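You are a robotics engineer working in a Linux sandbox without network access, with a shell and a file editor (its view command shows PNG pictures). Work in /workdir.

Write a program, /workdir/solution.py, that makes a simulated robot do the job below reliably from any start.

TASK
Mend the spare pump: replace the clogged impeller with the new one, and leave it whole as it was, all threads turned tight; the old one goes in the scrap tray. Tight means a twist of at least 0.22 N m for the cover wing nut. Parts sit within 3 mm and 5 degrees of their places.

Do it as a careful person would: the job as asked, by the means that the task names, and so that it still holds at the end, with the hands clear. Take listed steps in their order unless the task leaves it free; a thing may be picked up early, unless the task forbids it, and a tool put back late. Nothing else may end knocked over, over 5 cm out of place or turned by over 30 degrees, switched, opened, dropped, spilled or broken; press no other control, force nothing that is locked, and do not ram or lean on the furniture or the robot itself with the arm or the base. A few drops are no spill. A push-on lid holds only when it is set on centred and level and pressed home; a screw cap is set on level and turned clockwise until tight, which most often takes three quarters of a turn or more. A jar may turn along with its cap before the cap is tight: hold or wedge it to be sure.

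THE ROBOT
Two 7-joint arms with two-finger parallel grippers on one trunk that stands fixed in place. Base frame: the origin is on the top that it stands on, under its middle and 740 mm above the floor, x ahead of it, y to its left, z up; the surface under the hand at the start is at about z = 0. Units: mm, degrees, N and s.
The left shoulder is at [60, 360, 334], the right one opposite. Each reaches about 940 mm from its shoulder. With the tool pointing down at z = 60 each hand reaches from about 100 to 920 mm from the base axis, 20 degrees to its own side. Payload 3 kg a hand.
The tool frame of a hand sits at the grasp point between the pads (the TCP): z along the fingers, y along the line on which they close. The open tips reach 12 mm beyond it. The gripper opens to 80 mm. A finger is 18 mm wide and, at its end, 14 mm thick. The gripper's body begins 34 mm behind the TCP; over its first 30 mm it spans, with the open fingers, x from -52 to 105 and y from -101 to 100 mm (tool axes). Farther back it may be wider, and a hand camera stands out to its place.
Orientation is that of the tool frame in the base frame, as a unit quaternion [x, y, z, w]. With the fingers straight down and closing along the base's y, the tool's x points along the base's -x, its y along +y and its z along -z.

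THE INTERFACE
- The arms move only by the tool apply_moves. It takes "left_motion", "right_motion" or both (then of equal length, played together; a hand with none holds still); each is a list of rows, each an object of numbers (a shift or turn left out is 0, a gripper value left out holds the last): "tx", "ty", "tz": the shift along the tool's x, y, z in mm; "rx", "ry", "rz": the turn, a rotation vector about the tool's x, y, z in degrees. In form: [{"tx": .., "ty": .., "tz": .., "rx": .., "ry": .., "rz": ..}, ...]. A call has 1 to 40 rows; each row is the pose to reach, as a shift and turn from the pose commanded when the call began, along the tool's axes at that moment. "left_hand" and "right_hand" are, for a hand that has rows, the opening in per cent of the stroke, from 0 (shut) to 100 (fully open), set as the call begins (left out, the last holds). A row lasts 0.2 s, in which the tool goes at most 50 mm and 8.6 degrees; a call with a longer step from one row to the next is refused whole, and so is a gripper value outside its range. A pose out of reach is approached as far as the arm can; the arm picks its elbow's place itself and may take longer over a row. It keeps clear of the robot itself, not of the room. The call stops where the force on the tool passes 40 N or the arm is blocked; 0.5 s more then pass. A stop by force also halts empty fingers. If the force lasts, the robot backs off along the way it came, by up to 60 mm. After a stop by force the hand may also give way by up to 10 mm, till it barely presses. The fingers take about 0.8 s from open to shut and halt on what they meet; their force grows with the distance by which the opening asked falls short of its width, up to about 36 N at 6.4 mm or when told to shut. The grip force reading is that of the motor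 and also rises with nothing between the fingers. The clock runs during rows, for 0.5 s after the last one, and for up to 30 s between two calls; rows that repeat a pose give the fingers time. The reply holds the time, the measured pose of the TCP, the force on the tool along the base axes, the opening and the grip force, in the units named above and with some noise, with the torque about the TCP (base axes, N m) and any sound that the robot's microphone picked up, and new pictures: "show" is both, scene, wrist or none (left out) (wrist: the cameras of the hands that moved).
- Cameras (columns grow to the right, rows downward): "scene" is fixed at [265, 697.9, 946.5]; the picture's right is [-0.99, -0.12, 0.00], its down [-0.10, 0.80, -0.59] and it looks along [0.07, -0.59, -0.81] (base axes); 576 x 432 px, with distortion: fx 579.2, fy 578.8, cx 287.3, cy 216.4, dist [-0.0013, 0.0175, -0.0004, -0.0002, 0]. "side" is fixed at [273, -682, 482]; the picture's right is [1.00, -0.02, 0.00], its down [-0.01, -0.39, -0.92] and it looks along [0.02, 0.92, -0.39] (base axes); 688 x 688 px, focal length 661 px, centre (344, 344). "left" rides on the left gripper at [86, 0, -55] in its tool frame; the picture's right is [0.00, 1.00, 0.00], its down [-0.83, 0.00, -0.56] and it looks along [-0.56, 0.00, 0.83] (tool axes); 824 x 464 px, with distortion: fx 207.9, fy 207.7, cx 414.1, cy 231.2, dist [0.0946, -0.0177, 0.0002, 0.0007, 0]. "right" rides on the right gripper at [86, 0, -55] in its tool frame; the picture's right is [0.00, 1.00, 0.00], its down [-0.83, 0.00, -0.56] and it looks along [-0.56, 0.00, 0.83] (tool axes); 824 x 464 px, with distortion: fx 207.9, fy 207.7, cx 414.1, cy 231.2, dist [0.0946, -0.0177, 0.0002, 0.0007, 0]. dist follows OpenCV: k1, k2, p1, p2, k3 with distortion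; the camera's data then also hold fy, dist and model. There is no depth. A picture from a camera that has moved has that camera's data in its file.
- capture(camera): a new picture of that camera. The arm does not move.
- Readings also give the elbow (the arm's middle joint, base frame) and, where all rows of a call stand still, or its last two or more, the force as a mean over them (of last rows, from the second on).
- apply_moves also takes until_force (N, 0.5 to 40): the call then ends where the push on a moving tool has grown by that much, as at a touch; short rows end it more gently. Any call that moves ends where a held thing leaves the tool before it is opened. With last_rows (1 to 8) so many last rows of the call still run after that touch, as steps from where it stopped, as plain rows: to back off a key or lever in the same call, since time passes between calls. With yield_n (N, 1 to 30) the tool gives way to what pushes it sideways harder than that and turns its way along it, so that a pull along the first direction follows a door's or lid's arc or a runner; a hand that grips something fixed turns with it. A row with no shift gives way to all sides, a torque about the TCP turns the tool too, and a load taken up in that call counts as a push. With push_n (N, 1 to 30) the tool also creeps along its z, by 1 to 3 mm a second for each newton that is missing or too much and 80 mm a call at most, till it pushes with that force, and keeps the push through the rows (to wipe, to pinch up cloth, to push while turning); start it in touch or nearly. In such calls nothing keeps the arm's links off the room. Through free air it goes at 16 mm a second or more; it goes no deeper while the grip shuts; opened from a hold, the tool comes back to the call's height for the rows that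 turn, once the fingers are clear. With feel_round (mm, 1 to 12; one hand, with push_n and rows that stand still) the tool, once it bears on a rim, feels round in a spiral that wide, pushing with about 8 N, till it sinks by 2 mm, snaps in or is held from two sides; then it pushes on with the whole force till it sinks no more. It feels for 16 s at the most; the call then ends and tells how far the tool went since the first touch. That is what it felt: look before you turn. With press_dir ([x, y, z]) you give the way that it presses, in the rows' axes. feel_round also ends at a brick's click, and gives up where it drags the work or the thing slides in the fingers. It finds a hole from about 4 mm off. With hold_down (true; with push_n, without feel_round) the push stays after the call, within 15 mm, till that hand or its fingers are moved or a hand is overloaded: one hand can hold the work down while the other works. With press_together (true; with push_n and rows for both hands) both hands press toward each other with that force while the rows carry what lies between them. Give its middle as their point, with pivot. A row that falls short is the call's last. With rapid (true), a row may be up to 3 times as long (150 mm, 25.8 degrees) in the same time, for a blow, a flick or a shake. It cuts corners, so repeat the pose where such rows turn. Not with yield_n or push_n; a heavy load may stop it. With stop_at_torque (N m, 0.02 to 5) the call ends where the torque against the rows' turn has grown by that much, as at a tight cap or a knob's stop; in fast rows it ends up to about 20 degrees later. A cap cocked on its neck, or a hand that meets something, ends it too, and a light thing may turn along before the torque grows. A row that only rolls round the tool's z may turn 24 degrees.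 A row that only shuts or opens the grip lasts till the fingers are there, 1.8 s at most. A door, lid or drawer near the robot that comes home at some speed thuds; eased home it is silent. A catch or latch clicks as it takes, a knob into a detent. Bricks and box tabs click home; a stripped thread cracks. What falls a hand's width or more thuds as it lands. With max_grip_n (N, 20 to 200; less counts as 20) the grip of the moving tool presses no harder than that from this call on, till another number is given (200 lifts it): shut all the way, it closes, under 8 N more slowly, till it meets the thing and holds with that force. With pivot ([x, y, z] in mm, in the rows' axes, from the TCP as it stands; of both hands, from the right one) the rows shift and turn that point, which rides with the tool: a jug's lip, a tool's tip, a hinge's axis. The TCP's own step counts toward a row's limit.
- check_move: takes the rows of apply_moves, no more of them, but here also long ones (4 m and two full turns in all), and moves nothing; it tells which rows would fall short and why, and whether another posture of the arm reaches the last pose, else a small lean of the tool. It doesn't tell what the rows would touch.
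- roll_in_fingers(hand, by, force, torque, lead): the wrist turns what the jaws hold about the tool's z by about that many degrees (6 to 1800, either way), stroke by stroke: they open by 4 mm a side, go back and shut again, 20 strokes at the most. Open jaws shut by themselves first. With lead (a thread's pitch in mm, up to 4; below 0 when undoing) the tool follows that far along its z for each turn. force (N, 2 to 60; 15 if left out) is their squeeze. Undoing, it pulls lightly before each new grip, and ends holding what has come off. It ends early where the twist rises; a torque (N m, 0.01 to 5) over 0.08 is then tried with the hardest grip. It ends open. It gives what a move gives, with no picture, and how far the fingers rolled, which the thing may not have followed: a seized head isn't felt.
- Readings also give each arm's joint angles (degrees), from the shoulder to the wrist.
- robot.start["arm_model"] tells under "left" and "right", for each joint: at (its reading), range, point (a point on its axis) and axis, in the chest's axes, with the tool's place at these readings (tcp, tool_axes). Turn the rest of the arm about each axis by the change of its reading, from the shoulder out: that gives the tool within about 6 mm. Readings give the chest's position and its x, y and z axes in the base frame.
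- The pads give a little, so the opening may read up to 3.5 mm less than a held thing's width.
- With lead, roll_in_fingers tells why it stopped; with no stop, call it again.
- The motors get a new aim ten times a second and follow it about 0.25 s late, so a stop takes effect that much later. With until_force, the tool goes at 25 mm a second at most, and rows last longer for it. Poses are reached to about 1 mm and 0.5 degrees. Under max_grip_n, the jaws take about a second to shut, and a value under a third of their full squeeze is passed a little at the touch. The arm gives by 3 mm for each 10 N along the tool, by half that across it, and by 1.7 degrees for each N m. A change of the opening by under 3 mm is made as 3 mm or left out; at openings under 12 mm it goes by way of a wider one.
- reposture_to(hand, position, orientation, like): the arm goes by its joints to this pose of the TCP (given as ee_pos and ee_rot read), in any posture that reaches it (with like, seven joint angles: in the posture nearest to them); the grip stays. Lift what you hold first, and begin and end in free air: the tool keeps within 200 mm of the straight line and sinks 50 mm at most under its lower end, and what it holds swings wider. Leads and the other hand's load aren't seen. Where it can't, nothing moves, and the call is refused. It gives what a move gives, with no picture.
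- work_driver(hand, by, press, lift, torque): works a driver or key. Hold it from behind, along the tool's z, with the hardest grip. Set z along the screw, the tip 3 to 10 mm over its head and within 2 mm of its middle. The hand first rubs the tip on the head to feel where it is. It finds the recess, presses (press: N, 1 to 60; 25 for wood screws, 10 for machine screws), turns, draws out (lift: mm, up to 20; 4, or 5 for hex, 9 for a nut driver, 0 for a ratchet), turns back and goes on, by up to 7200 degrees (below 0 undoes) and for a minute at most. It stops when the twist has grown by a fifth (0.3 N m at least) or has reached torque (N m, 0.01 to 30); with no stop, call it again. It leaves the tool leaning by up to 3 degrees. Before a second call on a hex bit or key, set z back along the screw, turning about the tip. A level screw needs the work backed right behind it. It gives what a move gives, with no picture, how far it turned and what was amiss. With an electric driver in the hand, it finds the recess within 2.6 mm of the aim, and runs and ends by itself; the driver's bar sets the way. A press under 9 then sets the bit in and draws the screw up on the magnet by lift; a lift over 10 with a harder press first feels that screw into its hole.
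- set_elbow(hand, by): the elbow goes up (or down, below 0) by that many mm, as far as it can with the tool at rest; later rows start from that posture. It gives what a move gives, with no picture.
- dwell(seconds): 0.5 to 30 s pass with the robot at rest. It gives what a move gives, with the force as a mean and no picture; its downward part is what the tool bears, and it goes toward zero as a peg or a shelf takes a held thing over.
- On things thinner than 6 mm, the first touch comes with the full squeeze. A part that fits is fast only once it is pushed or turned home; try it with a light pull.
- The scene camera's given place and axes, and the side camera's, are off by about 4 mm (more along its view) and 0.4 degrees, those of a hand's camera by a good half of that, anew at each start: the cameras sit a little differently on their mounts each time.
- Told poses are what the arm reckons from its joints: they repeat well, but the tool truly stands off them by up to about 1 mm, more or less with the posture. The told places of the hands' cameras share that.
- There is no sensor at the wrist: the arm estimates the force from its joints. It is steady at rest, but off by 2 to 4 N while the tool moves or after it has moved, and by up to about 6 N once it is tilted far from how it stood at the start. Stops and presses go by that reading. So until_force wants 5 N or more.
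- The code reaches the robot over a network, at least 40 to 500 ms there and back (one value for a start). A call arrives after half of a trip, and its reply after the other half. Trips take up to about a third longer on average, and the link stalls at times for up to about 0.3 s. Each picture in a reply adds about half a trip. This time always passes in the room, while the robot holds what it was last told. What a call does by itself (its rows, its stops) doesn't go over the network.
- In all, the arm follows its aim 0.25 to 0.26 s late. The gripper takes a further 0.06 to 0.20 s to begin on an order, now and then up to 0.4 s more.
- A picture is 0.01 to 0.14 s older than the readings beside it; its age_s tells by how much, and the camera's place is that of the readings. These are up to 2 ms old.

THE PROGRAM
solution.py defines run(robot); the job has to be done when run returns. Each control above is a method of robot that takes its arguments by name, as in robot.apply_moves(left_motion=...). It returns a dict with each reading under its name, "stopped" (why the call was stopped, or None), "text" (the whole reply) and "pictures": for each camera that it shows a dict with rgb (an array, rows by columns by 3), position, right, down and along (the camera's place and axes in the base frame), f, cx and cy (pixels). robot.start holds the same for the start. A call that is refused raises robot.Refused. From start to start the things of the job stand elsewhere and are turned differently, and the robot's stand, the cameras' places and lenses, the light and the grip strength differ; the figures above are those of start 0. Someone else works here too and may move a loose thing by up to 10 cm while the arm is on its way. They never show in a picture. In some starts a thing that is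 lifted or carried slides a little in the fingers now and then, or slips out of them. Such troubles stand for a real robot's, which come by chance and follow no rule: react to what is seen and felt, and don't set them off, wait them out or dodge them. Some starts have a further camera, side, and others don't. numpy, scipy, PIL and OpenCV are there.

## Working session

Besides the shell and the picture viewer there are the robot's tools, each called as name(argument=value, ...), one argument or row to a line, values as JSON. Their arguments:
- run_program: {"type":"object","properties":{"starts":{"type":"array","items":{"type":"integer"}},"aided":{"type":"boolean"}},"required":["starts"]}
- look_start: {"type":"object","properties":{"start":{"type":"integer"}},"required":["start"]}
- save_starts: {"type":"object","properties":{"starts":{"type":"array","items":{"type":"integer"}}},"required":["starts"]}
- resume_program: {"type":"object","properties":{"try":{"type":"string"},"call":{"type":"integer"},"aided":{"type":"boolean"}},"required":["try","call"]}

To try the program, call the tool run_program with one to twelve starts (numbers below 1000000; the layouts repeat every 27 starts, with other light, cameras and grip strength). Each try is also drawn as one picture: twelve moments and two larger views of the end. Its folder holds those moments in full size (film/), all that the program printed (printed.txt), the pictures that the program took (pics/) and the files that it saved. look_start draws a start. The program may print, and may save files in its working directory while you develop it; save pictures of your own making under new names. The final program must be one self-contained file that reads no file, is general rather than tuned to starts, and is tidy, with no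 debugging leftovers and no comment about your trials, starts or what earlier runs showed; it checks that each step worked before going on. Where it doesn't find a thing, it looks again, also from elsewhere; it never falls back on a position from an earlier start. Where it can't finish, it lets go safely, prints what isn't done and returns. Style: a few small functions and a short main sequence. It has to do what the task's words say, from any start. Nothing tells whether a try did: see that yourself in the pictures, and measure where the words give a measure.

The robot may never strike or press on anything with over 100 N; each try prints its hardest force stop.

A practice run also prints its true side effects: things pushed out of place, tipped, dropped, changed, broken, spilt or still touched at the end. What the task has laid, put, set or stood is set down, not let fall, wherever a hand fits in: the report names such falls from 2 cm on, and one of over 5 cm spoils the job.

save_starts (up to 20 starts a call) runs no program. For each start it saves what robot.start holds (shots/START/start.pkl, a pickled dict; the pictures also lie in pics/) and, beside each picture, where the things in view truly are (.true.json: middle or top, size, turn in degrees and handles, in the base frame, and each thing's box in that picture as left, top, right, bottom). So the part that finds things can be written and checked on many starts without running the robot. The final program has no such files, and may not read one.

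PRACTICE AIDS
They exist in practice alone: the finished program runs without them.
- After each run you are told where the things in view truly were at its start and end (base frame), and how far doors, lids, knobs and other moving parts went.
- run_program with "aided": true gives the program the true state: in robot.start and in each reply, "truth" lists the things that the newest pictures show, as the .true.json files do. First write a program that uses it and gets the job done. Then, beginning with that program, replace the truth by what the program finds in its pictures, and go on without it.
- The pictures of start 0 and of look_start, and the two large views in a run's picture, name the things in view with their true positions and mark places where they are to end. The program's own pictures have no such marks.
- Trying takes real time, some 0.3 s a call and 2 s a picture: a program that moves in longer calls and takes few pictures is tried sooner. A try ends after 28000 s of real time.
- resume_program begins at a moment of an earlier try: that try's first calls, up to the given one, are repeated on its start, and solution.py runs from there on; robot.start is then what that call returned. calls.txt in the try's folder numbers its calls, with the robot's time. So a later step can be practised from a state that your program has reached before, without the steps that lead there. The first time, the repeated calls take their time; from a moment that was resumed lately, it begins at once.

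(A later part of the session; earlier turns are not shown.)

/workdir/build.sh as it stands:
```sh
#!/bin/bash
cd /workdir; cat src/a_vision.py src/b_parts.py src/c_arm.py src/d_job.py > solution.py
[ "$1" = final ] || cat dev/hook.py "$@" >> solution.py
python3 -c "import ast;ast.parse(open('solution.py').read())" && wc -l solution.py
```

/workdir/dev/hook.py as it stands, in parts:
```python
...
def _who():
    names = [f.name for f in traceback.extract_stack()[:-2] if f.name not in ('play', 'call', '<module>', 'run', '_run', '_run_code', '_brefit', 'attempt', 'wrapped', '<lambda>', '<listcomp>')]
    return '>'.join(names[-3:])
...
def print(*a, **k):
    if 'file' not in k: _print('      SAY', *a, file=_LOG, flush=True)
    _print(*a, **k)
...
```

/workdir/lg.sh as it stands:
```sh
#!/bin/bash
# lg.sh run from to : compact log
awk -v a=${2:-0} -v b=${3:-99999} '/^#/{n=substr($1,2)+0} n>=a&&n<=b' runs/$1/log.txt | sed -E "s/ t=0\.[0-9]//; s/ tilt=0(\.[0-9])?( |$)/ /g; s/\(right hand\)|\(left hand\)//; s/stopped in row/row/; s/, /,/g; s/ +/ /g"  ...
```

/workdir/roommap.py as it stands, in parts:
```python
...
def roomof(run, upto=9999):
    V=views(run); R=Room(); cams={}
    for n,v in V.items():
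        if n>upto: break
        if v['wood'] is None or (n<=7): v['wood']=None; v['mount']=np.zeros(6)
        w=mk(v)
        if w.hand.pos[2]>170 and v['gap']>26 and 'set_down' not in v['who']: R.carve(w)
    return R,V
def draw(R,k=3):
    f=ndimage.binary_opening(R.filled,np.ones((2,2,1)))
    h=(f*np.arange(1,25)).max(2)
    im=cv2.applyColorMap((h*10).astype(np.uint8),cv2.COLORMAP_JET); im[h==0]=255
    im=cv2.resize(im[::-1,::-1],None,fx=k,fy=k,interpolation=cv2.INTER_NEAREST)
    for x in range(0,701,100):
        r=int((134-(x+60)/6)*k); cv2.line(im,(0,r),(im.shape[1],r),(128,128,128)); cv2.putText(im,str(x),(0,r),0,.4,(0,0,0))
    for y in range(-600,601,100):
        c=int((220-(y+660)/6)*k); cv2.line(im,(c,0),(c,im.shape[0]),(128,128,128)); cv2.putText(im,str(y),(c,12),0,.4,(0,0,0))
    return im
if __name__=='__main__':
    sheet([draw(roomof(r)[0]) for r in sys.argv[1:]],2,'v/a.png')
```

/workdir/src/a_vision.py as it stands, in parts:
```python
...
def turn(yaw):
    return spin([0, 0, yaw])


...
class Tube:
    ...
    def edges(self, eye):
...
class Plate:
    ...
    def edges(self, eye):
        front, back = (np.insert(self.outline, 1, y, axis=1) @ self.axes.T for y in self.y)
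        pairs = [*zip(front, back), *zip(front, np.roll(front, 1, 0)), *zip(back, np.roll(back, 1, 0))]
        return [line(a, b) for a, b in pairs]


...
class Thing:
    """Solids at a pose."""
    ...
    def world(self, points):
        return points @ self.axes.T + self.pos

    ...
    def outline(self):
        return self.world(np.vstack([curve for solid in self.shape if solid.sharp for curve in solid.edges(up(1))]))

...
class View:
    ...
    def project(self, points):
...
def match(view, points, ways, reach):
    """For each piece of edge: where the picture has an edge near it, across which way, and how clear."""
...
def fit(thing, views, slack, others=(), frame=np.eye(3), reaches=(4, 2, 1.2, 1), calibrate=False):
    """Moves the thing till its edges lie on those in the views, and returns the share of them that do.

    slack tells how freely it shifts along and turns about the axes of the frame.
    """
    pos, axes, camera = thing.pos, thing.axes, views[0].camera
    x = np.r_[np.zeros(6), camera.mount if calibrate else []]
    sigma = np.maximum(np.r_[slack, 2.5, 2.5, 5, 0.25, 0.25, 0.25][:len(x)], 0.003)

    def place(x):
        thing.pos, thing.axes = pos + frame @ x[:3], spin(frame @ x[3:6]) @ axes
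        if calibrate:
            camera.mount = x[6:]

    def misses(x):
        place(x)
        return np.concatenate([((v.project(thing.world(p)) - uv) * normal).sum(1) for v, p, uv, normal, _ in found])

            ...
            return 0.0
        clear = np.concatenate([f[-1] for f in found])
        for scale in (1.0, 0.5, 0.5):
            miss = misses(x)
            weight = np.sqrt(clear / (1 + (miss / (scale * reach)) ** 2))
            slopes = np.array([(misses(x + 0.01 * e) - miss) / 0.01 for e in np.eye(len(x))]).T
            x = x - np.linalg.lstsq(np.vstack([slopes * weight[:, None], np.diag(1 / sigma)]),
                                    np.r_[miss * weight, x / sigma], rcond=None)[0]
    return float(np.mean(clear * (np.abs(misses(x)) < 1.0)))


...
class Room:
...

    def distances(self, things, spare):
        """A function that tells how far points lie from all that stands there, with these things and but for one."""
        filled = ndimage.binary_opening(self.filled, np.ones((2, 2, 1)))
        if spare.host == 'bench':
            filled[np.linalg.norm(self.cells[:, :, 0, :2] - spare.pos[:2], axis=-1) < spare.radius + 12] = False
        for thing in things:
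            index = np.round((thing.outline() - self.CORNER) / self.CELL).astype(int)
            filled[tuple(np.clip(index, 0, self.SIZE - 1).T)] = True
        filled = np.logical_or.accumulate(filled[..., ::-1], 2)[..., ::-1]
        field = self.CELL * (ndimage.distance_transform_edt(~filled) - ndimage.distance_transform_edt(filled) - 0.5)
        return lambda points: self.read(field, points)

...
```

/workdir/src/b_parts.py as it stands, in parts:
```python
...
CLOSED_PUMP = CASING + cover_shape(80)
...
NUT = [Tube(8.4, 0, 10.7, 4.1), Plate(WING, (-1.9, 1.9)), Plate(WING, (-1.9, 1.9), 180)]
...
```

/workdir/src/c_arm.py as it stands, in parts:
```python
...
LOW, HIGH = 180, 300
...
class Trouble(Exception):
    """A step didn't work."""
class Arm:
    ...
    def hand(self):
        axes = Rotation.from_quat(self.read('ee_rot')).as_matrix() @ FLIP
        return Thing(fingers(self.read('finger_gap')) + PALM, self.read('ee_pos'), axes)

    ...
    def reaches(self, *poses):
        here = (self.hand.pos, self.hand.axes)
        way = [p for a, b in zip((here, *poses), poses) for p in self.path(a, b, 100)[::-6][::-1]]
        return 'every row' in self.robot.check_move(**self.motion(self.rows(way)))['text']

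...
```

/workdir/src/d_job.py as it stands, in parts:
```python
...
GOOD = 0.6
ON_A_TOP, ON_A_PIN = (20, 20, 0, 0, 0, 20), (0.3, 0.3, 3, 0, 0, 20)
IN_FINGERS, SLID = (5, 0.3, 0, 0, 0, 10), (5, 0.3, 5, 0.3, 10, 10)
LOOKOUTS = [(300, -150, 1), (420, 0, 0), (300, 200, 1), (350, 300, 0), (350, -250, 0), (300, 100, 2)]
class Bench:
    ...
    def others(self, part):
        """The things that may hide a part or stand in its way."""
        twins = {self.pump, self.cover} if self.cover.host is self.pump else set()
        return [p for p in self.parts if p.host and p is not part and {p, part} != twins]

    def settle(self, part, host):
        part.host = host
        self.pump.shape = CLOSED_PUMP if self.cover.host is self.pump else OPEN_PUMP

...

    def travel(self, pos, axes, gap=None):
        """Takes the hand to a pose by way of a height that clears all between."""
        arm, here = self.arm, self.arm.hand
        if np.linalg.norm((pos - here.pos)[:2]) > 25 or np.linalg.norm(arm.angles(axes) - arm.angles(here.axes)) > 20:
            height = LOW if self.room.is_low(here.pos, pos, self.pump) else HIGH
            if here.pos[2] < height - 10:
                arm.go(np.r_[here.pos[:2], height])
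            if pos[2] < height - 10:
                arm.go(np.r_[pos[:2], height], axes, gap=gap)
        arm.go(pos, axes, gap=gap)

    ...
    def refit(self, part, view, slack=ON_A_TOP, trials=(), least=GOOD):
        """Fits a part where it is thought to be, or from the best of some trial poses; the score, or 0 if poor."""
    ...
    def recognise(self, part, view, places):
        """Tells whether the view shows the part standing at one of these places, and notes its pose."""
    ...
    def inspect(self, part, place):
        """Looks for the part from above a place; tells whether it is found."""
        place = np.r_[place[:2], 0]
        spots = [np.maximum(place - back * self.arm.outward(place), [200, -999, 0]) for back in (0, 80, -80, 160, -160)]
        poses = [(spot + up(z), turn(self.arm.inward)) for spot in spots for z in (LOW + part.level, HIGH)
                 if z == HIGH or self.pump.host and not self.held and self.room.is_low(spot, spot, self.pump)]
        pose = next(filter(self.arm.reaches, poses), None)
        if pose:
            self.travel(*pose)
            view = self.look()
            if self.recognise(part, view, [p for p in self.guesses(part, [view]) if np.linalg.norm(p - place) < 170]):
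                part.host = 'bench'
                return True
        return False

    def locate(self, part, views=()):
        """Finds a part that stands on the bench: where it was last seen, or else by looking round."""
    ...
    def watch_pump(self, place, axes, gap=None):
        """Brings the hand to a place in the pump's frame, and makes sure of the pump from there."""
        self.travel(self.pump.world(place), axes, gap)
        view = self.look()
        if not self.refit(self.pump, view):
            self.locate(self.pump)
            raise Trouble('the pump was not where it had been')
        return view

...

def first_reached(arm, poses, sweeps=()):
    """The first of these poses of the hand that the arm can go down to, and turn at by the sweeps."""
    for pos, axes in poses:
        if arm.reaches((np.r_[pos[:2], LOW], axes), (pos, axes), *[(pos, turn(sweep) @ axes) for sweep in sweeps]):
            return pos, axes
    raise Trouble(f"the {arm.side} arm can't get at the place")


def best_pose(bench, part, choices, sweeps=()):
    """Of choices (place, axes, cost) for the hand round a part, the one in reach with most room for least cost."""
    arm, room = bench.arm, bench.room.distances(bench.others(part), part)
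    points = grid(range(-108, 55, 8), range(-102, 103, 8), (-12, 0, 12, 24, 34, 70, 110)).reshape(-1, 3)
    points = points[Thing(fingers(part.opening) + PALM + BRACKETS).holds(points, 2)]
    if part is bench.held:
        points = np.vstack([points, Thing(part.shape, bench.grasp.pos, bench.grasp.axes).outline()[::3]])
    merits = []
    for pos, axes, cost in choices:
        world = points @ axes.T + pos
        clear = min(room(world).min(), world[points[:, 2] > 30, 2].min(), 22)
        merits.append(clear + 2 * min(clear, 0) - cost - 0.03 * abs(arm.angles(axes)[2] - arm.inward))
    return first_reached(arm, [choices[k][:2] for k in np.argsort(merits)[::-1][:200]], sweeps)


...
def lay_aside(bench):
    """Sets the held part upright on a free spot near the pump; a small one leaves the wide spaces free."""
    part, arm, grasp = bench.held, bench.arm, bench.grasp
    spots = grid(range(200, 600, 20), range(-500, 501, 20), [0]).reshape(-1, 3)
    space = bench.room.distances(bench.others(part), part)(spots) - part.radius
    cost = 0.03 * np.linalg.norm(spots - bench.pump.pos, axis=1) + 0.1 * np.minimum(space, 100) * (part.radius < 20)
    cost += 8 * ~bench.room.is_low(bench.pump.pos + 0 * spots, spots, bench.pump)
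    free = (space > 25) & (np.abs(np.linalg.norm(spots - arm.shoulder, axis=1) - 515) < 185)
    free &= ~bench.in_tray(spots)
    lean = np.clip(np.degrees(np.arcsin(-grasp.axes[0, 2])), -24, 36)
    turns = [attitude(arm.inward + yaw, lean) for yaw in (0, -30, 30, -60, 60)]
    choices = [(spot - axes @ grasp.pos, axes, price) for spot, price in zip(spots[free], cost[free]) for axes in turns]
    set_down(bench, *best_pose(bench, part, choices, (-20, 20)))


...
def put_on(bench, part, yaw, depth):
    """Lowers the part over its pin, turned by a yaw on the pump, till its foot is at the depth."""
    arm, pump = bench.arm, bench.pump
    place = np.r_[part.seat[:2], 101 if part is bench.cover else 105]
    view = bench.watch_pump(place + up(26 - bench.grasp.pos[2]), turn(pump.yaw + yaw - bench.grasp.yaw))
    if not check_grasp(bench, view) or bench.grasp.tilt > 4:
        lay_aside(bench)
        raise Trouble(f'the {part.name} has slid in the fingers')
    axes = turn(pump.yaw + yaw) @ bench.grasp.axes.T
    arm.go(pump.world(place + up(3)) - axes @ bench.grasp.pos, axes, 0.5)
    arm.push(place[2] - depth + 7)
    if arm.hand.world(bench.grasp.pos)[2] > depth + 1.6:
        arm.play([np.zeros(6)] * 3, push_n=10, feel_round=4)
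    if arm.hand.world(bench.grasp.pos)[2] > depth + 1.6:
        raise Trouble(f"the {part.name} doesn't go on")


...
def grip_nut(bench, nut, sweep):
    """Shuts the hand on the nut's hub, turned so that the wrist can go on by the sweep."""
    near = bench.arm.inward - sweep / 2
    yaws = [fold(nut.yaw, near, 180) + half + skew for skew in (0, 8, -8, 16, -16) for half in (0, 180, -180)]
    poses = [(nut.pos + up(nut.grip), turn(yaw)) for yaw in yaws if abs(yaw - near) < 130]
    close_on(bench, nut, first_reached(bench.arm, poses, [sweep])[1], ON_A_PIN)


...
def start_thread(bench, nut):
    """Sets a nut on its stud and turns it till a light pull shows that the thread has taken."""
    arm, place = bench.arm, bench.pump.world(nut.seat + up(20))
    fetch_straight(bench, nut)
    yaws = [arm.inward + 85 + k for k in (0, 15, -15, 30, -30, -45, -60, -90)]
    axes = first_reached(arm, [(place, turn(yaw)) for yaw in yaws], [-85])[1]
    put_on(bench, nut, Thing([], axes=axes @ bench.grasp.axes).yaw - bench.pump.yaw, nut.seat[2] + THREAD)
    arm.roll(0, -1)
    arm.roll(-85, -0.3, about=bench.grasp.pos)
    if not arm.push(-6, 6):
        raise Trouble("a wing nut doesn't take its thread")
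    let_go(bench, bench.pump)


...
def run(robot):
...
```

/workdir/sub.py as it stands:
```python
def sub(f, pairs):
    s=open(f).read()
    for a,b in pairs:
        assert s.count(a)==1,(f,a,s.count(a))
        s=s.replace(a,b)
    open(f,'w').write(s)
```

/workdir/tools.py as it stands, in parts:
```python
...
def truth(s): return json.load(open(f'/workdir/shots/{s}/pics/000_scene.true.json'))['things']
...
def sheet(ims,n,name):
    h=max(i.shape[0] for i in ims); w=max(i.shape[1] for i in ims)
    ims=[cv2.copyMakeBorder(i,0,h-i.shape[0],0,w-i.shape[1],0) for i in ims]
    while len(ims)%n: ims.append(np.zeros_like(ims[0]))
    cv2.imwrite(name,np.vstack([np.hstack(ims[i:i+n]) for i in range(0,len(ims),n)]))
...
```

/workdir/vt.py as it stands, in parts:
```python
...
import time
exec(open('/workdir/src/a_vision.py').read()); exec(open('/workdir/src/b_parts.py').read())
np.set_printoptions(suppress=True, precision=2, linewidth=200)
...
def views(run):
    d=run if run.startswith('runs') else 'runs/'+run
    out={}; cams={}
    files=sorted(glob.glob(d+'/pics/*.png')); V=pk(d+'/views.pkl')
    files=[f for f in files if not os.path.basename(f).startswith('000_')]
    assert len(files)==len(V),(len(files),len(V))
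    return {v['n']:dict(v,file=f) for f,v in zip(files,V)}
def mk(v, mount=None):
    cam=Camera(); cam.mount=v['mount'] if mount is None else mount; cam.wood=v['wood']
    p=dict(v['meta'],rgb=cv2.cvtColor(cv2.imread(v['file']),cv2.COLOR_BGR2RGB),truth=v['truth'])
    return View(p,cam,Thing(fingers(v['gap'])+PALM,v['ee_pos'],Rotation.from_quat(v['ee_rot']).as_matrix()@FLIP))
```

```bash
cd /workdir && cat > t9.py <<'E'
from vt import *
V=views('023_start11'); ims=[]
for n in (369,378):
    v=mk(V[n]); pump=Thing(CLOSED_PUMP,[245.9,149.5,0]); nut=Thing(NUT,[246,218,94],turn(169))
    for R in ((4,2,1.2,1),(8,4,2,1.2,1),(2,1.2,1)):
        pump=Thing(CLOSED_PUMP,[245.9,149.5,0]); q=fit(pump,[v],(20,20,0,0,0,20),[nut],reaches=R); print(n,R,round(q,2),pump.pos,round(pump.yaw,2))
    p,w=pump.edges(v,[nut]); P=pump.world(p); uv,nr,clear=match(v,P,w@pump.axes.T,1); miss=((v.project(P)-uv)*nr).sum(1)
    r=np.hypot(p[:,0],p[:,1])
    for k in sorted(set(zip(np.round(np.minimum(r,57)),np.round(p[:,2])))):
        m=(np.round(np.minimum(r,57))==k[0])&(np.round(p[:,2])==k[1])
        if m.sum()>4: print('  ',k,m.sum(),'clear',clear[m].mean().round(2),'miss',np.median(miss[m]).round(2),np.abs(miss[m]).mean().round(2))
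E
python3 t9.py | sed 's/np.float64//g'; ./lg.sh 023_start20 343 346 | head
```

```text
369 (4, 2, 1.2, 1) 0.55 [246.1  149.74  -0.  ] -0.24
369 (8, 4, 2, 1.2, 1) 0.54 [246.1  149.74  -0.  ] -0.24
369 (2, 1.2, 1) 0.54 [246.09 149.72  -0.  ] -0.26
   ((14.0), (131.0)) 41 clear 0.92 miss -0.44 0.5
   ((19.0), (131.0)) 55 clear 0.6 miss -0.63 0.79
   ((56.0), (94.0)) 58 clear 0.97 miss -1.06 1.12
   ((57.0), (94.0)) 13 clear 1.0 miss 0.17 0.37
378 (4, 2, 1.2, 1) 0.38 [245.97 149.53  -0.  ] -0.21
378 (8, 4, 2, 1.2, 1) 0.38 [245.97 149.53  -0.  ] -0.21
378 (2, 1.2, 1) 0.45 [246.   149.42  -0.  ] -0.19
   ((14.0), (131.0)) 41 clear 0.88 miss -0.41 0.5
   ((19.0), (131.0)) 55 clear 0.63 miss -0.79 0.9
   ((56.0), (94.0)) 58 clear 0.92 miss -1.16 1.24
   ((57.0), (94.0)) 13 clear 1.0 miss 0.14 0.44
#343 585.8 start_thread>put_on>go p=[294.0,268.0,120.1] y=174.6 t=1.3 F=[0.4,-0.2,-0.4] Mz=0.0 gap=16.1 
#344 587.9 start_thread>put_on>go p=[292.6,268.5,118.7] y=174.6 t=1.7 F=[0.4,0.0,0.4] Mz=0.05 gap=16.1 
#345 589.2 start_thread>put_on>go p=[293.9,268.4,120.2] y=174.6 t=1.7 F=[-0.6,0.5,-0.2] Mz=-0.02 gap=16.1 
#346 590.4 start_thread>put_on>go p=[293.9,268.3,120.1] y=174.6 t=1.7 F=[-0.6,0.4,-0.2] Mz=-0.04 gap=16.1 
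```

```bash
cd /workdir && python3 - <<'E'
from sub import sub
s=open('src/a_vision.py').read()
i=s.index('    def distances(self, things, spare):')
s=s[:i]+'''    def solids(self, pump):
        """The filled cells, and the places that are taken to be taller than the pump.

        Ahead of the robot nothing stands high off the bench, and a tall thing may lean back over what is behind it.
        """
        filled, top = ndimage.binary_opening(self.filled, np.ones((2, 2, 1))), self.cells[:, :, -1]
        wood = np.argwhere(ndimage.binary_opening(~filled[..., 0], np.ones((12, 12))))[:, ::-1].astype(np.int32)
        bench = cv2.fillConvexPoly(np.zeros(top.shape[:2], np.uint8), cv2.convexHull(wood), 1)
        filled[(top[..., 0] > 200) & ~ndimage.binary_erosion(bench, iterations=5), 2:] = False
        tall = filled[..., -1] & (top[..., 0] > 300) & (np.linalg.norm((top - pump.pos)[..., :2], axis=-1) > 100)
        tall = np.logical_or.accumulate(ndimage.binary_opening(tall, np.ones((6, 6))), 0)
        return filled | tall[..., None], tall

    def read(self, field, points):
        index = np.moveaxis((points - self.CORNER) / self.CELL, -1, 0)
        return self.CELL * ndimage.map_coordinates(field, index[:field.ndim], order=1, mode='nearest')

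    def distances(self, pump, things, spare):
        """A function that tells how far points lie from all that stands there, with these things and but for one."""
        filled = self.solids(pump)[0]
        if spare.host == 'bench':
            filled[np.linalg.norm(self.cells[:, :, 0, :2] - spare.pos[:2], axis=-1) < spare.radius + 12] = False
        for thing in things:
            index = np.round((thing.outline() - self.CORNER) / self.CELL).astype(int)
            filled[tuple(np.clip(index, 0, self.SIZE - 1).T)] = True
        filled = np.logical_or.accumulate(filled[..., ::-1], 2)[..., ::-1]
        field = ndimage.distance_transform_edt(~filled) - ndimage.distance_transform_edt(filled) - 0.5
        return lambda points: self.read(field, points)

    def is_low(self, pump, start, end):
        """Whether these ways of the hand keep away from all that is taller than the pump."""
        field = ndimage.distance_transform_edt(~self.solids(pump)[1])
        return self.read(field, np.linspace(start, end, 12)).min(0) > 125
'''
open('src/a_vision.py','w').write(s)
sub('src/a_vision.py',[("""    return float(np.mean(clear * (np.abs(misses(x)) < 1.0)))
""","""    score = np.mean(clear * (np.abs(misses(x)) < 1.0))
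    place(x * (sigma > 0.1))
    return score
"""),("turns about the axes of the frame.\n","turns about the axes of the frame; up to 0.1 it is only play,\n    which counts for the score and is then taken back.\n")])
sub('src/d_job.py',[("ON_A_TOP, ON_A_PIN = (20, 20, 0, 0, 0, 20)","ON_A_TOP, ON_A_PIN = (20, 20, 0.1, 0, 0, 20)"),
("IN_FINGERS, SLID = (5, 0.3, 0, 0, 0, 10)","IN_FINGERS, SLID = (5, 0.3, 0.1, 0, 0, 10)"),
("self.room.is_low(here.pos, pos, self.pump)","self.room.is_low(self.pump, here.pos, pos)"),
("self.room.is_low(spot, spot, self.pump)","self.room.is_low(self.pump, spot, spot)"),
("bench.room.is_low(bench.pump.pos + 0 * spots, spots, bench.pump)","bench.room.is_low(bench.pump, bench.pump.pos + 0 * spots, spots)"),
("arm, room = bench.arm, bench.room.distances(bench.others(part), part)","arm, room = bench.arm, bench.room_for(part)"),
("space = bench.room.distances(bench.others(part), part)(spots)","space = bench.room_for(part)(spots)"),
("""    def settle(self, part, host):""","""    def room_for(self, part):
        return self.room.distances(self.pump, self.others(part), part)

    def settle(self, part, host):"""),
("""            height = LOW if self.room.is_low(self.pump, here.pos, pos) else HIGH
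""","""            height = self.safe_height(here.pos, pos)
"""),
("""    def travel(self, pos, axes, gap=None):""","""    def safe_height(self, start, end):
        return LOW if self.room.is_low(self.pump, start, end) else HIGH

    def travel(self, pos, axes, gap=None):"""),
("""def first_reached(arm, poses, sweeps=()):
    \"\"\"The first of these poses of the hand that the arm can go down to, and turn at by the sweeps.\"\"\"
    for pos, axes in poses:
        if arm.reaches((np.r_[pos[:2], LOW], axes), (pos, axes), *[(pos, turn(sweep) @ axes) for sweep in sweeps]):
""","""def first_reached(bench, poses, sweeps=()):
    \"\"\"The first of these poses of the hand that the arm can go down to, and turn at by the sweeps.\"\"\"
    arm = bench.arm
    for pos, axes in poses:
        above = np.r_[pos[:2], bench.safe_height(arm.hand.pos, pos)]
        if arm.reaches((above, axes), (pos, axes), *[(pos, turn(sweep) @ axes) for sweep in sweeps]):
"""),
("return first_reached(arm, [choices","return first_reached(bench, [choices"),
("first_reached(bench.arm, poses, [sweep])","first_reached(bench, poses, [sweep])"),
("first_reached(arm, [(place, turn(yaw))","first_reached(bench, [(place, turn(yaw))"),
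("""    if arm.hand.world(bench.grasp.pos)[2] > depth + 1.6:
        raise""","""    if arm.hand.world(bench.grasp.pos)[2] > depth + 2.6:
        raise"""),
("""        if not self.refit(self.pump, view):
            self.locate(self.pump)
            raise Trouble('the pump was not where it had been')""","""        before = self.pump.pos
        if not self.recognise(self.pump, view, [before]):
            self.locate(self.pump)
            raise Trouble("the pump can't be made out from here")
        if np.linalg.norm(self.pump.pos - before) > 10:
            raise Trouble('the pump is not where it was')"""),
])
sub('dev/hook.py',[("'_run_code',","'_run_code', '_run_module_as_main',")])
sub('roommap.py',[("f=ndimage.binary_opening(R.filled,np.ones((2,2,1)))","f=R.solids(R.pump)[0]"),
("    return R,V","    T=truth(int(run.split('start')[1])); R.pump=Thing([],[t for t in T if t['name']=='pump cover'][0]['centre']); R.leaf=[t for t in T if 'leaflet' in t['name']][0]\n    return R,V"),
("    return im","    L=R.leaf; c=Thing([],L['centre'],turn(L['yaw'])).world(np.array([[1,1,0],[1,-1,0],[-1,-1,0],[-1,1,0]])*np.array(L['size'])/2)\n    cv2.polylines(im,[np.c_[(220-(c[:,1]+660)/6)*k,(134-(c[:,0]+60)/6)*k].astype(np.int32)],True,(0,255,0),1)\n    return im"),
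("sheet([draw(roomof(r)[0]) for r in sys.argv[1:]],2,'v/a.png')","sheet([draw(roomof(r.split(':')[0],int((r+':9999').split(':')[1]))[0],2) for r in sys.argv[1:]],4,'v/a.png')")])
E
python3 roommap.py 023_start2:252 023_start2:45 023_start3:45 023_start7:45 023_start25:45 023_start0:45 023_start11:45 023_start20:45 023_start4:45 023_start10:45 023_start13:45 023_start16:45
```

```text
(no output)
```

View /workdir/v/a.png

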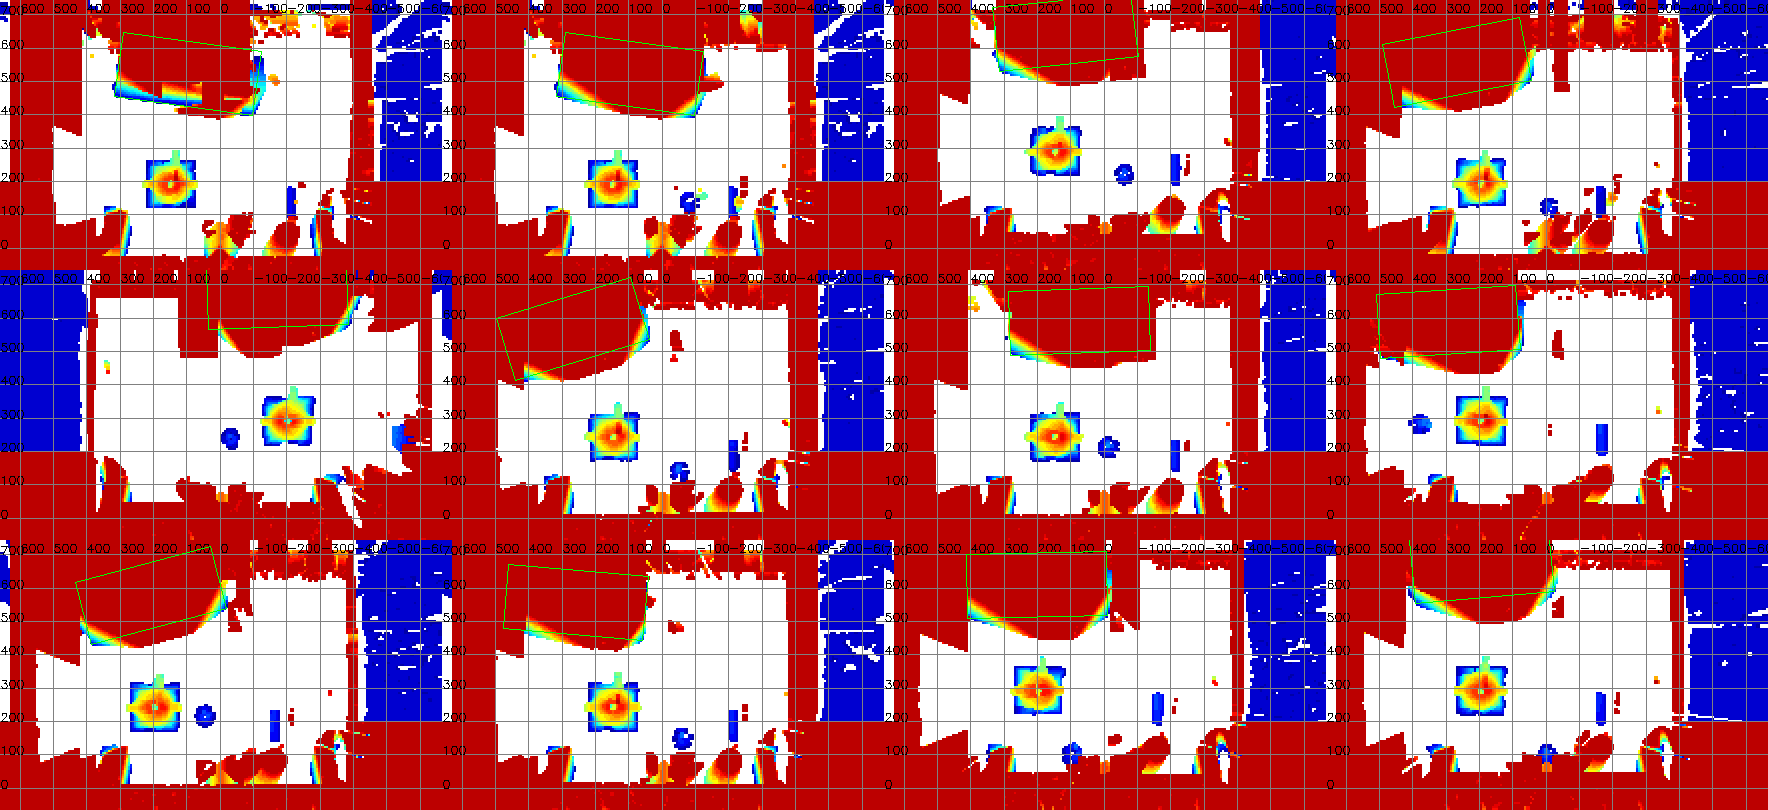

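```bash
cd /workdir && wc -l src/*.py && cat src/a_vision.py
```

```text
  360 src/a_vision.py
   39 src/b_parts.py
  111 src/c_arm.py
  570 src/d_job.py
 1080 total
"""Mends the spare pump: takes it apart, swaps the impeller and builds it up again.

Every part is a small solid model whose edges are fitted to the pictures of a hand camera.
Lengths are in mm and angles in degrees, in the base frame; a yaw turns anticlockwise seen from above.
"""
from functools import cached_property

import cv2
import numpy as np
from scipy import ndimage
from scipy.spatial.transform import Rotation


# ---------------------------------------------------------------- solids

def spin(vector):
    return Rotation.from_rotvec(vector, degrees=True).as_matrix()


def turn(yaw):
    return spin([0, 0, yaw])


def attitude(yaw, lean=0):
    """Axes of a hand that leans round the line on which its fingers close."""
    return turn(yaw) @ spin([0, lean, 0])


def up(z):
    return np.array([0.0, 0.0, z])


def fold(angle, near, period):
    """The angle, shifted by whole periods to lie nearest to another."""
    return near + (angle - near + period / 2) % period - period / 2


def grid(*ranges):
    return np.stack(np.meshgrid(*ranges, indexing='ij'), -1).astype(float)


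def line(a, b):
    return np.linspace(a, b, int(np.clip(np.linalg.norm(b - a) / 2, 1, 25)) + 1)


class Tube:
    """Upright cylinder, hollow if it has a bore. Only sharp solids have edges to look for."""

    def __init__(self, radius, z0, z1, bore=0.0, at=(0, 0), sharp=True):
        self.radius, self.z0, self.z1, self.bore, self.sharp = radius, z0, z1, bore, sharp
        self.at = np.array([*at, 0.0])

    def holds(self, points, margin):
        r = np.hypot(points[..., 0] - self.at[0], points[..., 1] - self.at[1])
        return ((r < self.radius + margin) & (r >= self.bore - margin * (self.bore > 0))
                & (points[..., 2] > self.z0 - margin) & (points[..., 2] < self.z1 + margin))

    def edges(self, eye):
        curves = []
        for r in filter(None, (self.radius, self.bore)):
            a = np.linspace(0, 2 * np.pi, int(np.clip(3 * r, 20, 90)))
            curves += [self.at + up(z) + r * np.c_[np.cos(a), np.sin(a), 0 * a] for z in (self.z0, self.z1)]
        x, y, _ = eye - self.at
        spread = np.arccos(self.radius / max(self.radius, np.hypot(x, y)))
        for a in np.arctan2(y, x) + np.array([-spread, spread]):
            foot = self.at + self.radius * np.array([np.cos(a), np.sin(a), 0])
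            curves.append(line(foot + up(self.z0), foot + up(self.z1)))
        return curves


class Plate:
    """Convex outline (x, z; anticlockwise), thickened along y and turned about the origin."""

    def __init__(self, outline, y, yaw=0, sharp=True):
        self.outline, self.y, self.axes, self.sharp = np.array(outline, float), sorted(y), turn(yaw), sharp
        sides = np.roll(self.outline, -1, 0) - self.outline
        self.out = sides[:, ::-1] * [1, -1] / np.linalg.norm(sides, axis=1, keepdims=True)

    def holds(self, points, margin):
        p = points @ self.axes
        inside = (p[..., 1] > self.y[0] - margin) & (p[..., 1] < self.y[1] + margin)
        inside[inside] = (p[inside][:, ::2] @ self.out.T < (self.outline * self.out).sum(1) + margin).all(1)
        return inside

    def edges(self, eye):
        front, back = (np.insert(self.outline, 1, y, axis=1) @ self.axes.T for y in self.y)
        pairs = [*zip(front, back), *zip(front, np.roll(front, 1, 0)), *zip(back, np.roll(back, 1, 0))]
        return [line(a, b) for a, b in pairs]


def box(x, y, z, yaw=0, sharp=True):
    return Plate([(x[0], z[0]), (x[1], z[0]), (x[1], z[1]), (x[0], z[1])], y, yaw, sharp)


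class Thing:
    """Solids at a pose."""

    def __init__(self, shape, pos=(0, 0, 0), axes=np.eye(3)):
        self.shape, self.pos, self.axes = shape, np.array(pos, float), axes

    @property
    def yaw(self):
        return np.degrees(np.arctan2(self.axes[1, 0], self.axes[0, 0]))

    @property
    def tilt(self):
        return np.degrees(np.arccos(np.clip(self.axes[2, 2], -1, 1)))

    def world(self, points):
        return points @ self.axes.T + self.pos

    def local(self, points):
        return (points - self.pos) @ self.axes

    def holds(self, points, margin=0.0):
        local = self.local(points)
        return np.any([solid.holds(local, margin) for solid in self.shape], 0)

    def outline(self):
        return self.world(np.vstack([curve for solid in self.shape if solid.sharp for curve in solid.edges(up(1))]))

    def edges(self, view, others):
        """Middles and directions of the pieces of edge that the view can see, in the thing's frame."""
        points, ways = [], []
        for solid in filter(lambda s: s.sharp, self.shape):
            curves = solid.edges(self.local(view.eye))
            middle = np.vstack([(c[1:] + c[:-1]) / 2 for c in curves])
            way = np.vstack([np.diff(c, axis=0) for c in curves])
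            free = ~np.any([s.holds(middle, 0.3) & (s is not solid) for s in self.shape], 0)
            points.append(middle[free])
            ways.append(way[free] / np.linalg.norm(way[free], axis=1, keepdims=True))
        points, ways = np.vstack(points), np.vstack(ways)
        world = self.world(points)
        rays = world[:, None] + (view.eye - world)[:, None] * np.linspace(0.06, 0.9, 50)[:, None] ** 2
        keep = view.sees(world) & ~self.holds(rays, -0.25).any(1)
        for other in (view.hand, *others):
            keep[keep] = ~other.holds(rays[keep], 1.0).any(1)
        return points[keep], ways[keep]


def fingers(gap):
    return [box((-10, 10), (side * (gap / 2 + inner), side * (gap / 2 + outer)), z) for side in (1, -1)
            for inner, outer, z in ((0, 15, (-12, 8)), (0, 22, (8, 18)), (4, 29, (18, 34)))]


PALM = [box((-32, 32), (-102, 102), (34, 150))]
BRACKETS = [box((-108, -32), (-18, 18), (34, 110)), box((32, 54), (-30, 30), (40, 110))]


# ---------------------------------------------------------------- seeing

def sample(image, uv):
    flat = uv.reshape(-1, 2).astype(np.float32)
    values = cv2.remap(image, np.resize(flat, (len(flat) // 1000 + 1, 1000, 2)), None, cv2.INTER_LINEAR)
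    return values.reshape(-1, *image.shape[2:])[:len(flat)].reshape(uv.shape[:-1] + image.shape[2:])


class Camera:
    """What is learnt about a hand camera: how far it sits off its told pose, and how it shows the bench."""

    def __init__(self):
        self.mount, self.wood = np.zeros(6), None


class View:
    """A picture from a hand camera. The hand's frame is upright, with the camera toward its -x."""

    def __init__(self, picture, camera, hand):
        self.picture, self.camera, self.hand = picture, camera, hand
        self.told = np.array([picture[k] for k in ('right', 'down', 'along')])
        self.image = cv2.GaussianBlur(picture['rgb'].astype(np.float32) / 255, (0, 0), 0.6)
        if camera.wood is None:
            bench = grid(range(100, 500, 10), range(-350, 350, 10), [0])
            camera.wood = np.median(sample(self.image, self.project(bench[self.sees(bench)])), 0)

    @property
    def eye(self):
        return self.picture['position'] + self.camera.mount[:3] @ self.told

    def local(self, points):
        return (points - self.eye) @ (spin(self.camera.mount[3:]) @ self.told).T

    def project(self, points):
        p, lens = self.local(points), self.picture
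        x, y = (p[..., k] / np.maximum(p[..., 2], 1) for k in (0, 1))
        k1, k2, p1, p2, k3 = lens['dist']
        r2 = np.minimum(x * x + y * y, 4.5)
        gain = 1 + r2 * (k1 + r2 * (k2 + r2 * k3))
        return np.stack([lens['cx'] + lens['f'] * (x * gain + 2 * p1 * x * y + p2 * (r2 + 2 * x * x)),
                         lens['cy'] + lens['fy'] * (y * gain + 2 * p2 * x * y + p1 * (r2 + 2 * y * y))], -1)

    def sees(self, points):
        uv = self.project(points)
        return ((uv > 4) & (uv < np.array(self.image.shape[1::-1]) - 5)).all(-1) & (self.local(points)[..., 2] > 20)

    @cached_property
    def colours(self):
        """Masks of the colours that matter, judged against the bench's wood."""
        red, light, blue = np.moveaxis(np.log((self.image + 0.02) / (self.camera.wood + 0.02)), -1, 0)
        red, blue = red - light, blue - light
        rough = cv2.blur(np.abs(light - cv2.blur(light, (7, 7))), (9, 9)) > 0.04
        masks = {'wood': (np.abs(red) < 0.11) & (np.abs(blue) < 0.12) & (light > -0.9) & (light < 0.35),
                 'teal': (red < -0.3) & (blue > 0.1), 'red': red > 0.35, 'brass': (blue < -0.14) & (red < 0.3),
                 'black': (light < -0.7) & (blue > 0.13) & (red > -0.32),
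                 'mud': (red > 0.02) & (red < 0.25) & (np.abs(blue) < 0.14) & rough}
        return {name: mask.astype(np.float32) for name, mask in masks.items()}

    @cached_property
    def unhidden(self):
        mask = np.ones(self.image.shape[:2], np.float32)
        for solid in self.hand.shape:
            points = Thing([solid], self.hand.pos, self.hand.axes).outline()
            uv = self.project(points[self.local(points)[:, 2] > 20])
            cv2.fillConvexPoly(mask, cv2.convexHull(uv.astype(np.int32)), 0)
        return cv2.erode(mask, np.ones((9, 9)))

    def shows(self, colour, points):
        """For each point: whether it shows the colour, and whether it is in sight at all."""
        uv = self.project(points)
        seen = sample(self.unhidden, uv) * (self.local(points)[..., 2] > 20)
        return sample(self.colours[colour], uv) * seen, seen


def normals(view, points, ways):
    along = view.project(points + 0.5 * ways) - view.project(points)
    return along[:, ::-1] * [1, -1] / (np.linalg.norm(along, axis=1, keepdims=True) + 1e-9)


def slide(thing, view, others, span):
    """Shifts the thing over its top to where its edges meet the strongest ones in the picture."""
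    points, ways = thing.edges(view, others)
    if len(points):
        points, shifts = thing.world(points), grid(*[np.linspace(-span, span, 19)] * 2, [0]).reshape(-1, 3)
        uv, normal = view.project(points + shifts[:, None]), normals(view, points, ways @ thing.axes.T)
        slope = np.linalg.norm(sample(view.image, uv + normal) - sample(view.image, uv - normal), axis=-1)
        thing.pos = thing.pos + shifts[np.sqrt(slope).mean(1).argmax()]


def match(view, points, ways, reach):
    """For each piece of edge: where the picture has an edge near it, across which way, and how clear."""
    uv, normal = view.project(points), normals(view, points, ways)
    along = normal[:, ::-1] * [-1, 1]
    steps = np.arange(-2 * reach - 1.5, 2 * reach + 1.6, 0.5)
    strip = uv[:, None] + steps[:, None] * normal[:, None]
    profile = sum(sample(view.image, strip + k * along[:, None]) for k in (-1, 0, 1)) / 3
    slope = np.linalg.norm(profile[:, 2:] - profile[:, :-2], axis=-1)
    left, mid, right = slope[:, :-2], slope[:, 1:-1], slope[:, 2:]
    merit = np.sqrt(mid) * ((mid >= left) & (mid > right)) * np.exp(-0.5 * (steps[2:-2] / reach) ** 2)
    best = np.arange(len(uv)), merit.argmax(1)
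    bend = np.minimum(left[best] - 2 * mid[best] + right[best], -1e-6)
    offset = steps[2:-2][best[1]] + 0.25 * np.clip((left[best] - right[best]) / bend, -1, 1)
    clear = np.clip((mid[best] / np.sqrt(profile.mean((1, 2)) + 1e-3) - 0.012) / 0.04, 0, 1) * (merit[best] > 0)
    return uv + offset[:, None] * normal, normal, clear


def fit(thing, views, slack, others=(), frame=np.eye(3), reaches=(4, 2, 1.2, 1), calibrate=False):
    """Moves the thing till its edges lie on those in the views, and returns the share of them that do.

    slack tells how freely it shifts along and turns about the axes of the frame; up to 0.1 it is only play,
    which counts for the score and is then taken back.
    """
    pos, axes, camera = thing.pos, thing.axes, views[0].camera
    x = np.r_[np.zeros(6), camera.mount if calibrate else []]
    sigma = np.maximum(np.r_[slack, 2.5, 2.5, 5, 0.25, 0.25, 0.25][:len(x)], 0.003)

    def place(x):
        thing.pos, thing.axes = pos + frame @ x[:3], spin(frame @ x[3:6]) @ axes
        if calibrate:
            camera.mount = x[6:]

    def misses(x):
        place(x)
        return np.concatenate([((v.project(thing.world(p)) - uv) * normal).sum(1) for v, p, uv, normal, _ in found])

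    for reach in reaches:
        place(x)
        pieces = [(view, *thing.edges(view, others)) for view in views]
        found = [(v, p, *match(v, thing.world(p), w @ thing.axes.T, reach)) for v, p, w in pieces if len(p) > 8]
        if not found:
            return 0.0
        clear = np.concatenate([f[-1] for f in found])
        for scale in (1.0, 0.5, 0.5):
            miss = misses(x)
            weight = np.sqrt(clear / (1 + (miss / (scale * reach)) ** 2))
            slopes = np.array([(misses(x + 0.01 * e) - miss) / 0.01 for e in np.eye(len(x))]).T
            x = x - np.linalg.lstsq(np.vstack([slopes * weight[:, None], np.diag(1 / sigma)]),
                                    np.r_[miss * weight, x / sigma], rcond=None)[0]
    score = np.mean(clear * (np.abs(misses(x)) < 1.0))
    place(x * (sigma > 0.1))
    return score


def blobs(views, part, count=3):
    """The likeliest places on the bench for a part: patches of its colour and size with wood round them."""
    points = grid(np.arange(-40, 680, 2.5), np.arange(-640, 640, 2.5), [part.level])[:, :, 0]
    shown, seen = np.sum([view.shows(part.colour, points) for view in views], 0)
    share = shown / np.maximum(seen, 1)
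    wood = np.max([view.shows('wood', points)[0] for view in views], 0)
    size = part.radius / 2.5
    heat = ndimage.gaussian_filter(share, 0.55 * size) - ndimage.gaussian_filter(share, 1.25 * size)
    peaks = heat == ndimage.maximum_filter(heat, int(2 * size) + 3)
    heat *= ndimage.gaussian_filter(wood, 1.5 * size + 8) ** 2
    peaks &= heat > 0.015
    return points[peaks][np.argsort(-heat[peaks])[:count]] - up(part.level)


def footprint(view, colour, place, height):
    """Middle, yaw and sides (the long one first) of a box of this colour and height at a place."""
    points = place + grid(range(-130, 131, 2), range(-130, 131, 2), [0])[:, :, 0]
    foot, top = (ndimage.binary_fill_holes(view.shows(colour, points + up(z))[0] > 0.5) for z in (0, height))
    labels = ndimage.label(foot & top)[0]
    (x, y), sides, yaw = cv2.minAreaRect(points[labels == labels[65, 65]][:, :2].astype(np.float32))
    return np.array([x, y, 0]), yaw + 90 * (sides[1] > sides[0]), np.sort(sides)[::-1]


class Room:
    """Whatever stands on the bench: all space through which no view has seen the wood or the red tray."""
    CELL, CORNER, SIZE = 6, np.array([-60, -660, 9]), np.array([135, 221, 24])

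    def __init__(self):
        self.cells = self.CORNER + self.CELL * grid(*map(range, self.SIZE))
        self.filled = np.ones(self.SIZE, bool)

    def carve(self, view):
        cells = self.cells[self.filled]
        self.filled[self.filled] = view.shows('wood', cells)[0] + view.shows('red', cells)[0] < 0.7

    def solids(self, pump):
        """The filled cells, and the places that are taken to be taller than the pump.

        Ahead of the robot nothing stands high off the bench, and a tall thing may lean back over what is behind it.
        """
        filled, top = ndimage.binary_opening(self.filled, np.ones((2, 2, 1))), self.cells[:, :, -1]
        wood = np.argwhere(ndimage.binary_opening(~filled[..., 0], np.ones((12, 12))))[:, ::-1].astype(np.int32)
        bench = cv2.fillConvexPoly(np.zeros(top.shape[:2], np.uint8), cv2.convexHull(wood), 1)
        filled[(top[..., 0] > 200) & ~ndimage.binary_erosion(bench, iterations=5), 2:] = False
        tall = filled[..., -1] & (top[..., 0] > 300) & (np.linalg.norm((top - pump.pos)[..., :2], axis=-1) > 100)
        tall = np.logical_or.accumulate(ndimage.binary_opening(tall, np.ones((6, 6))), 0)
        return filled | tall[..., None], tall

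    def read(self, field, points):
        index = np.moveaxis((points - self.CORNER) / self.CELL, -1, 0)
        return self.CELL * ndimage.map_coordinates(field, index[:field.ndim], order=1, mode='nearest')

    def distances(self, pump, things, spare):
        """A function that tells how far points lie from all that stands there, with these things and but for one."""
        filled = self.solids(pump)[0]
        if spare.host == 'bench':
            filled[np.linalg.norm(self.cells[:, :, 0, :2] - spare.pos[:2], axis=-1) < spare.radius + 12] = False
        for thing in things:
            index = np.round((thing.outline() - self.CORNER) / self.CELL).astype(int)
            filled[tuple(np.clip(index, 0, self.SIZE - 1).T)] = True
        filled = np.logical_or.accumulate(filled[..., ::-1], 2)[..., ::-1]
        field = ndimage.distance_transform_edt(~filled) - ndimage.distance_transform_edt(filled) - 0.5
        return lambda points: self.read(field, points)

    def is_low(self, pump, start, end):
        """Whether these ways of the hand keep away from all that is taller than the pump."""
        field = ndimage.distance_transform_edt(~self.solids(pump)[1])
        return self.read(field, np.linspace(start, end, 12)).min(0) > 125
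```

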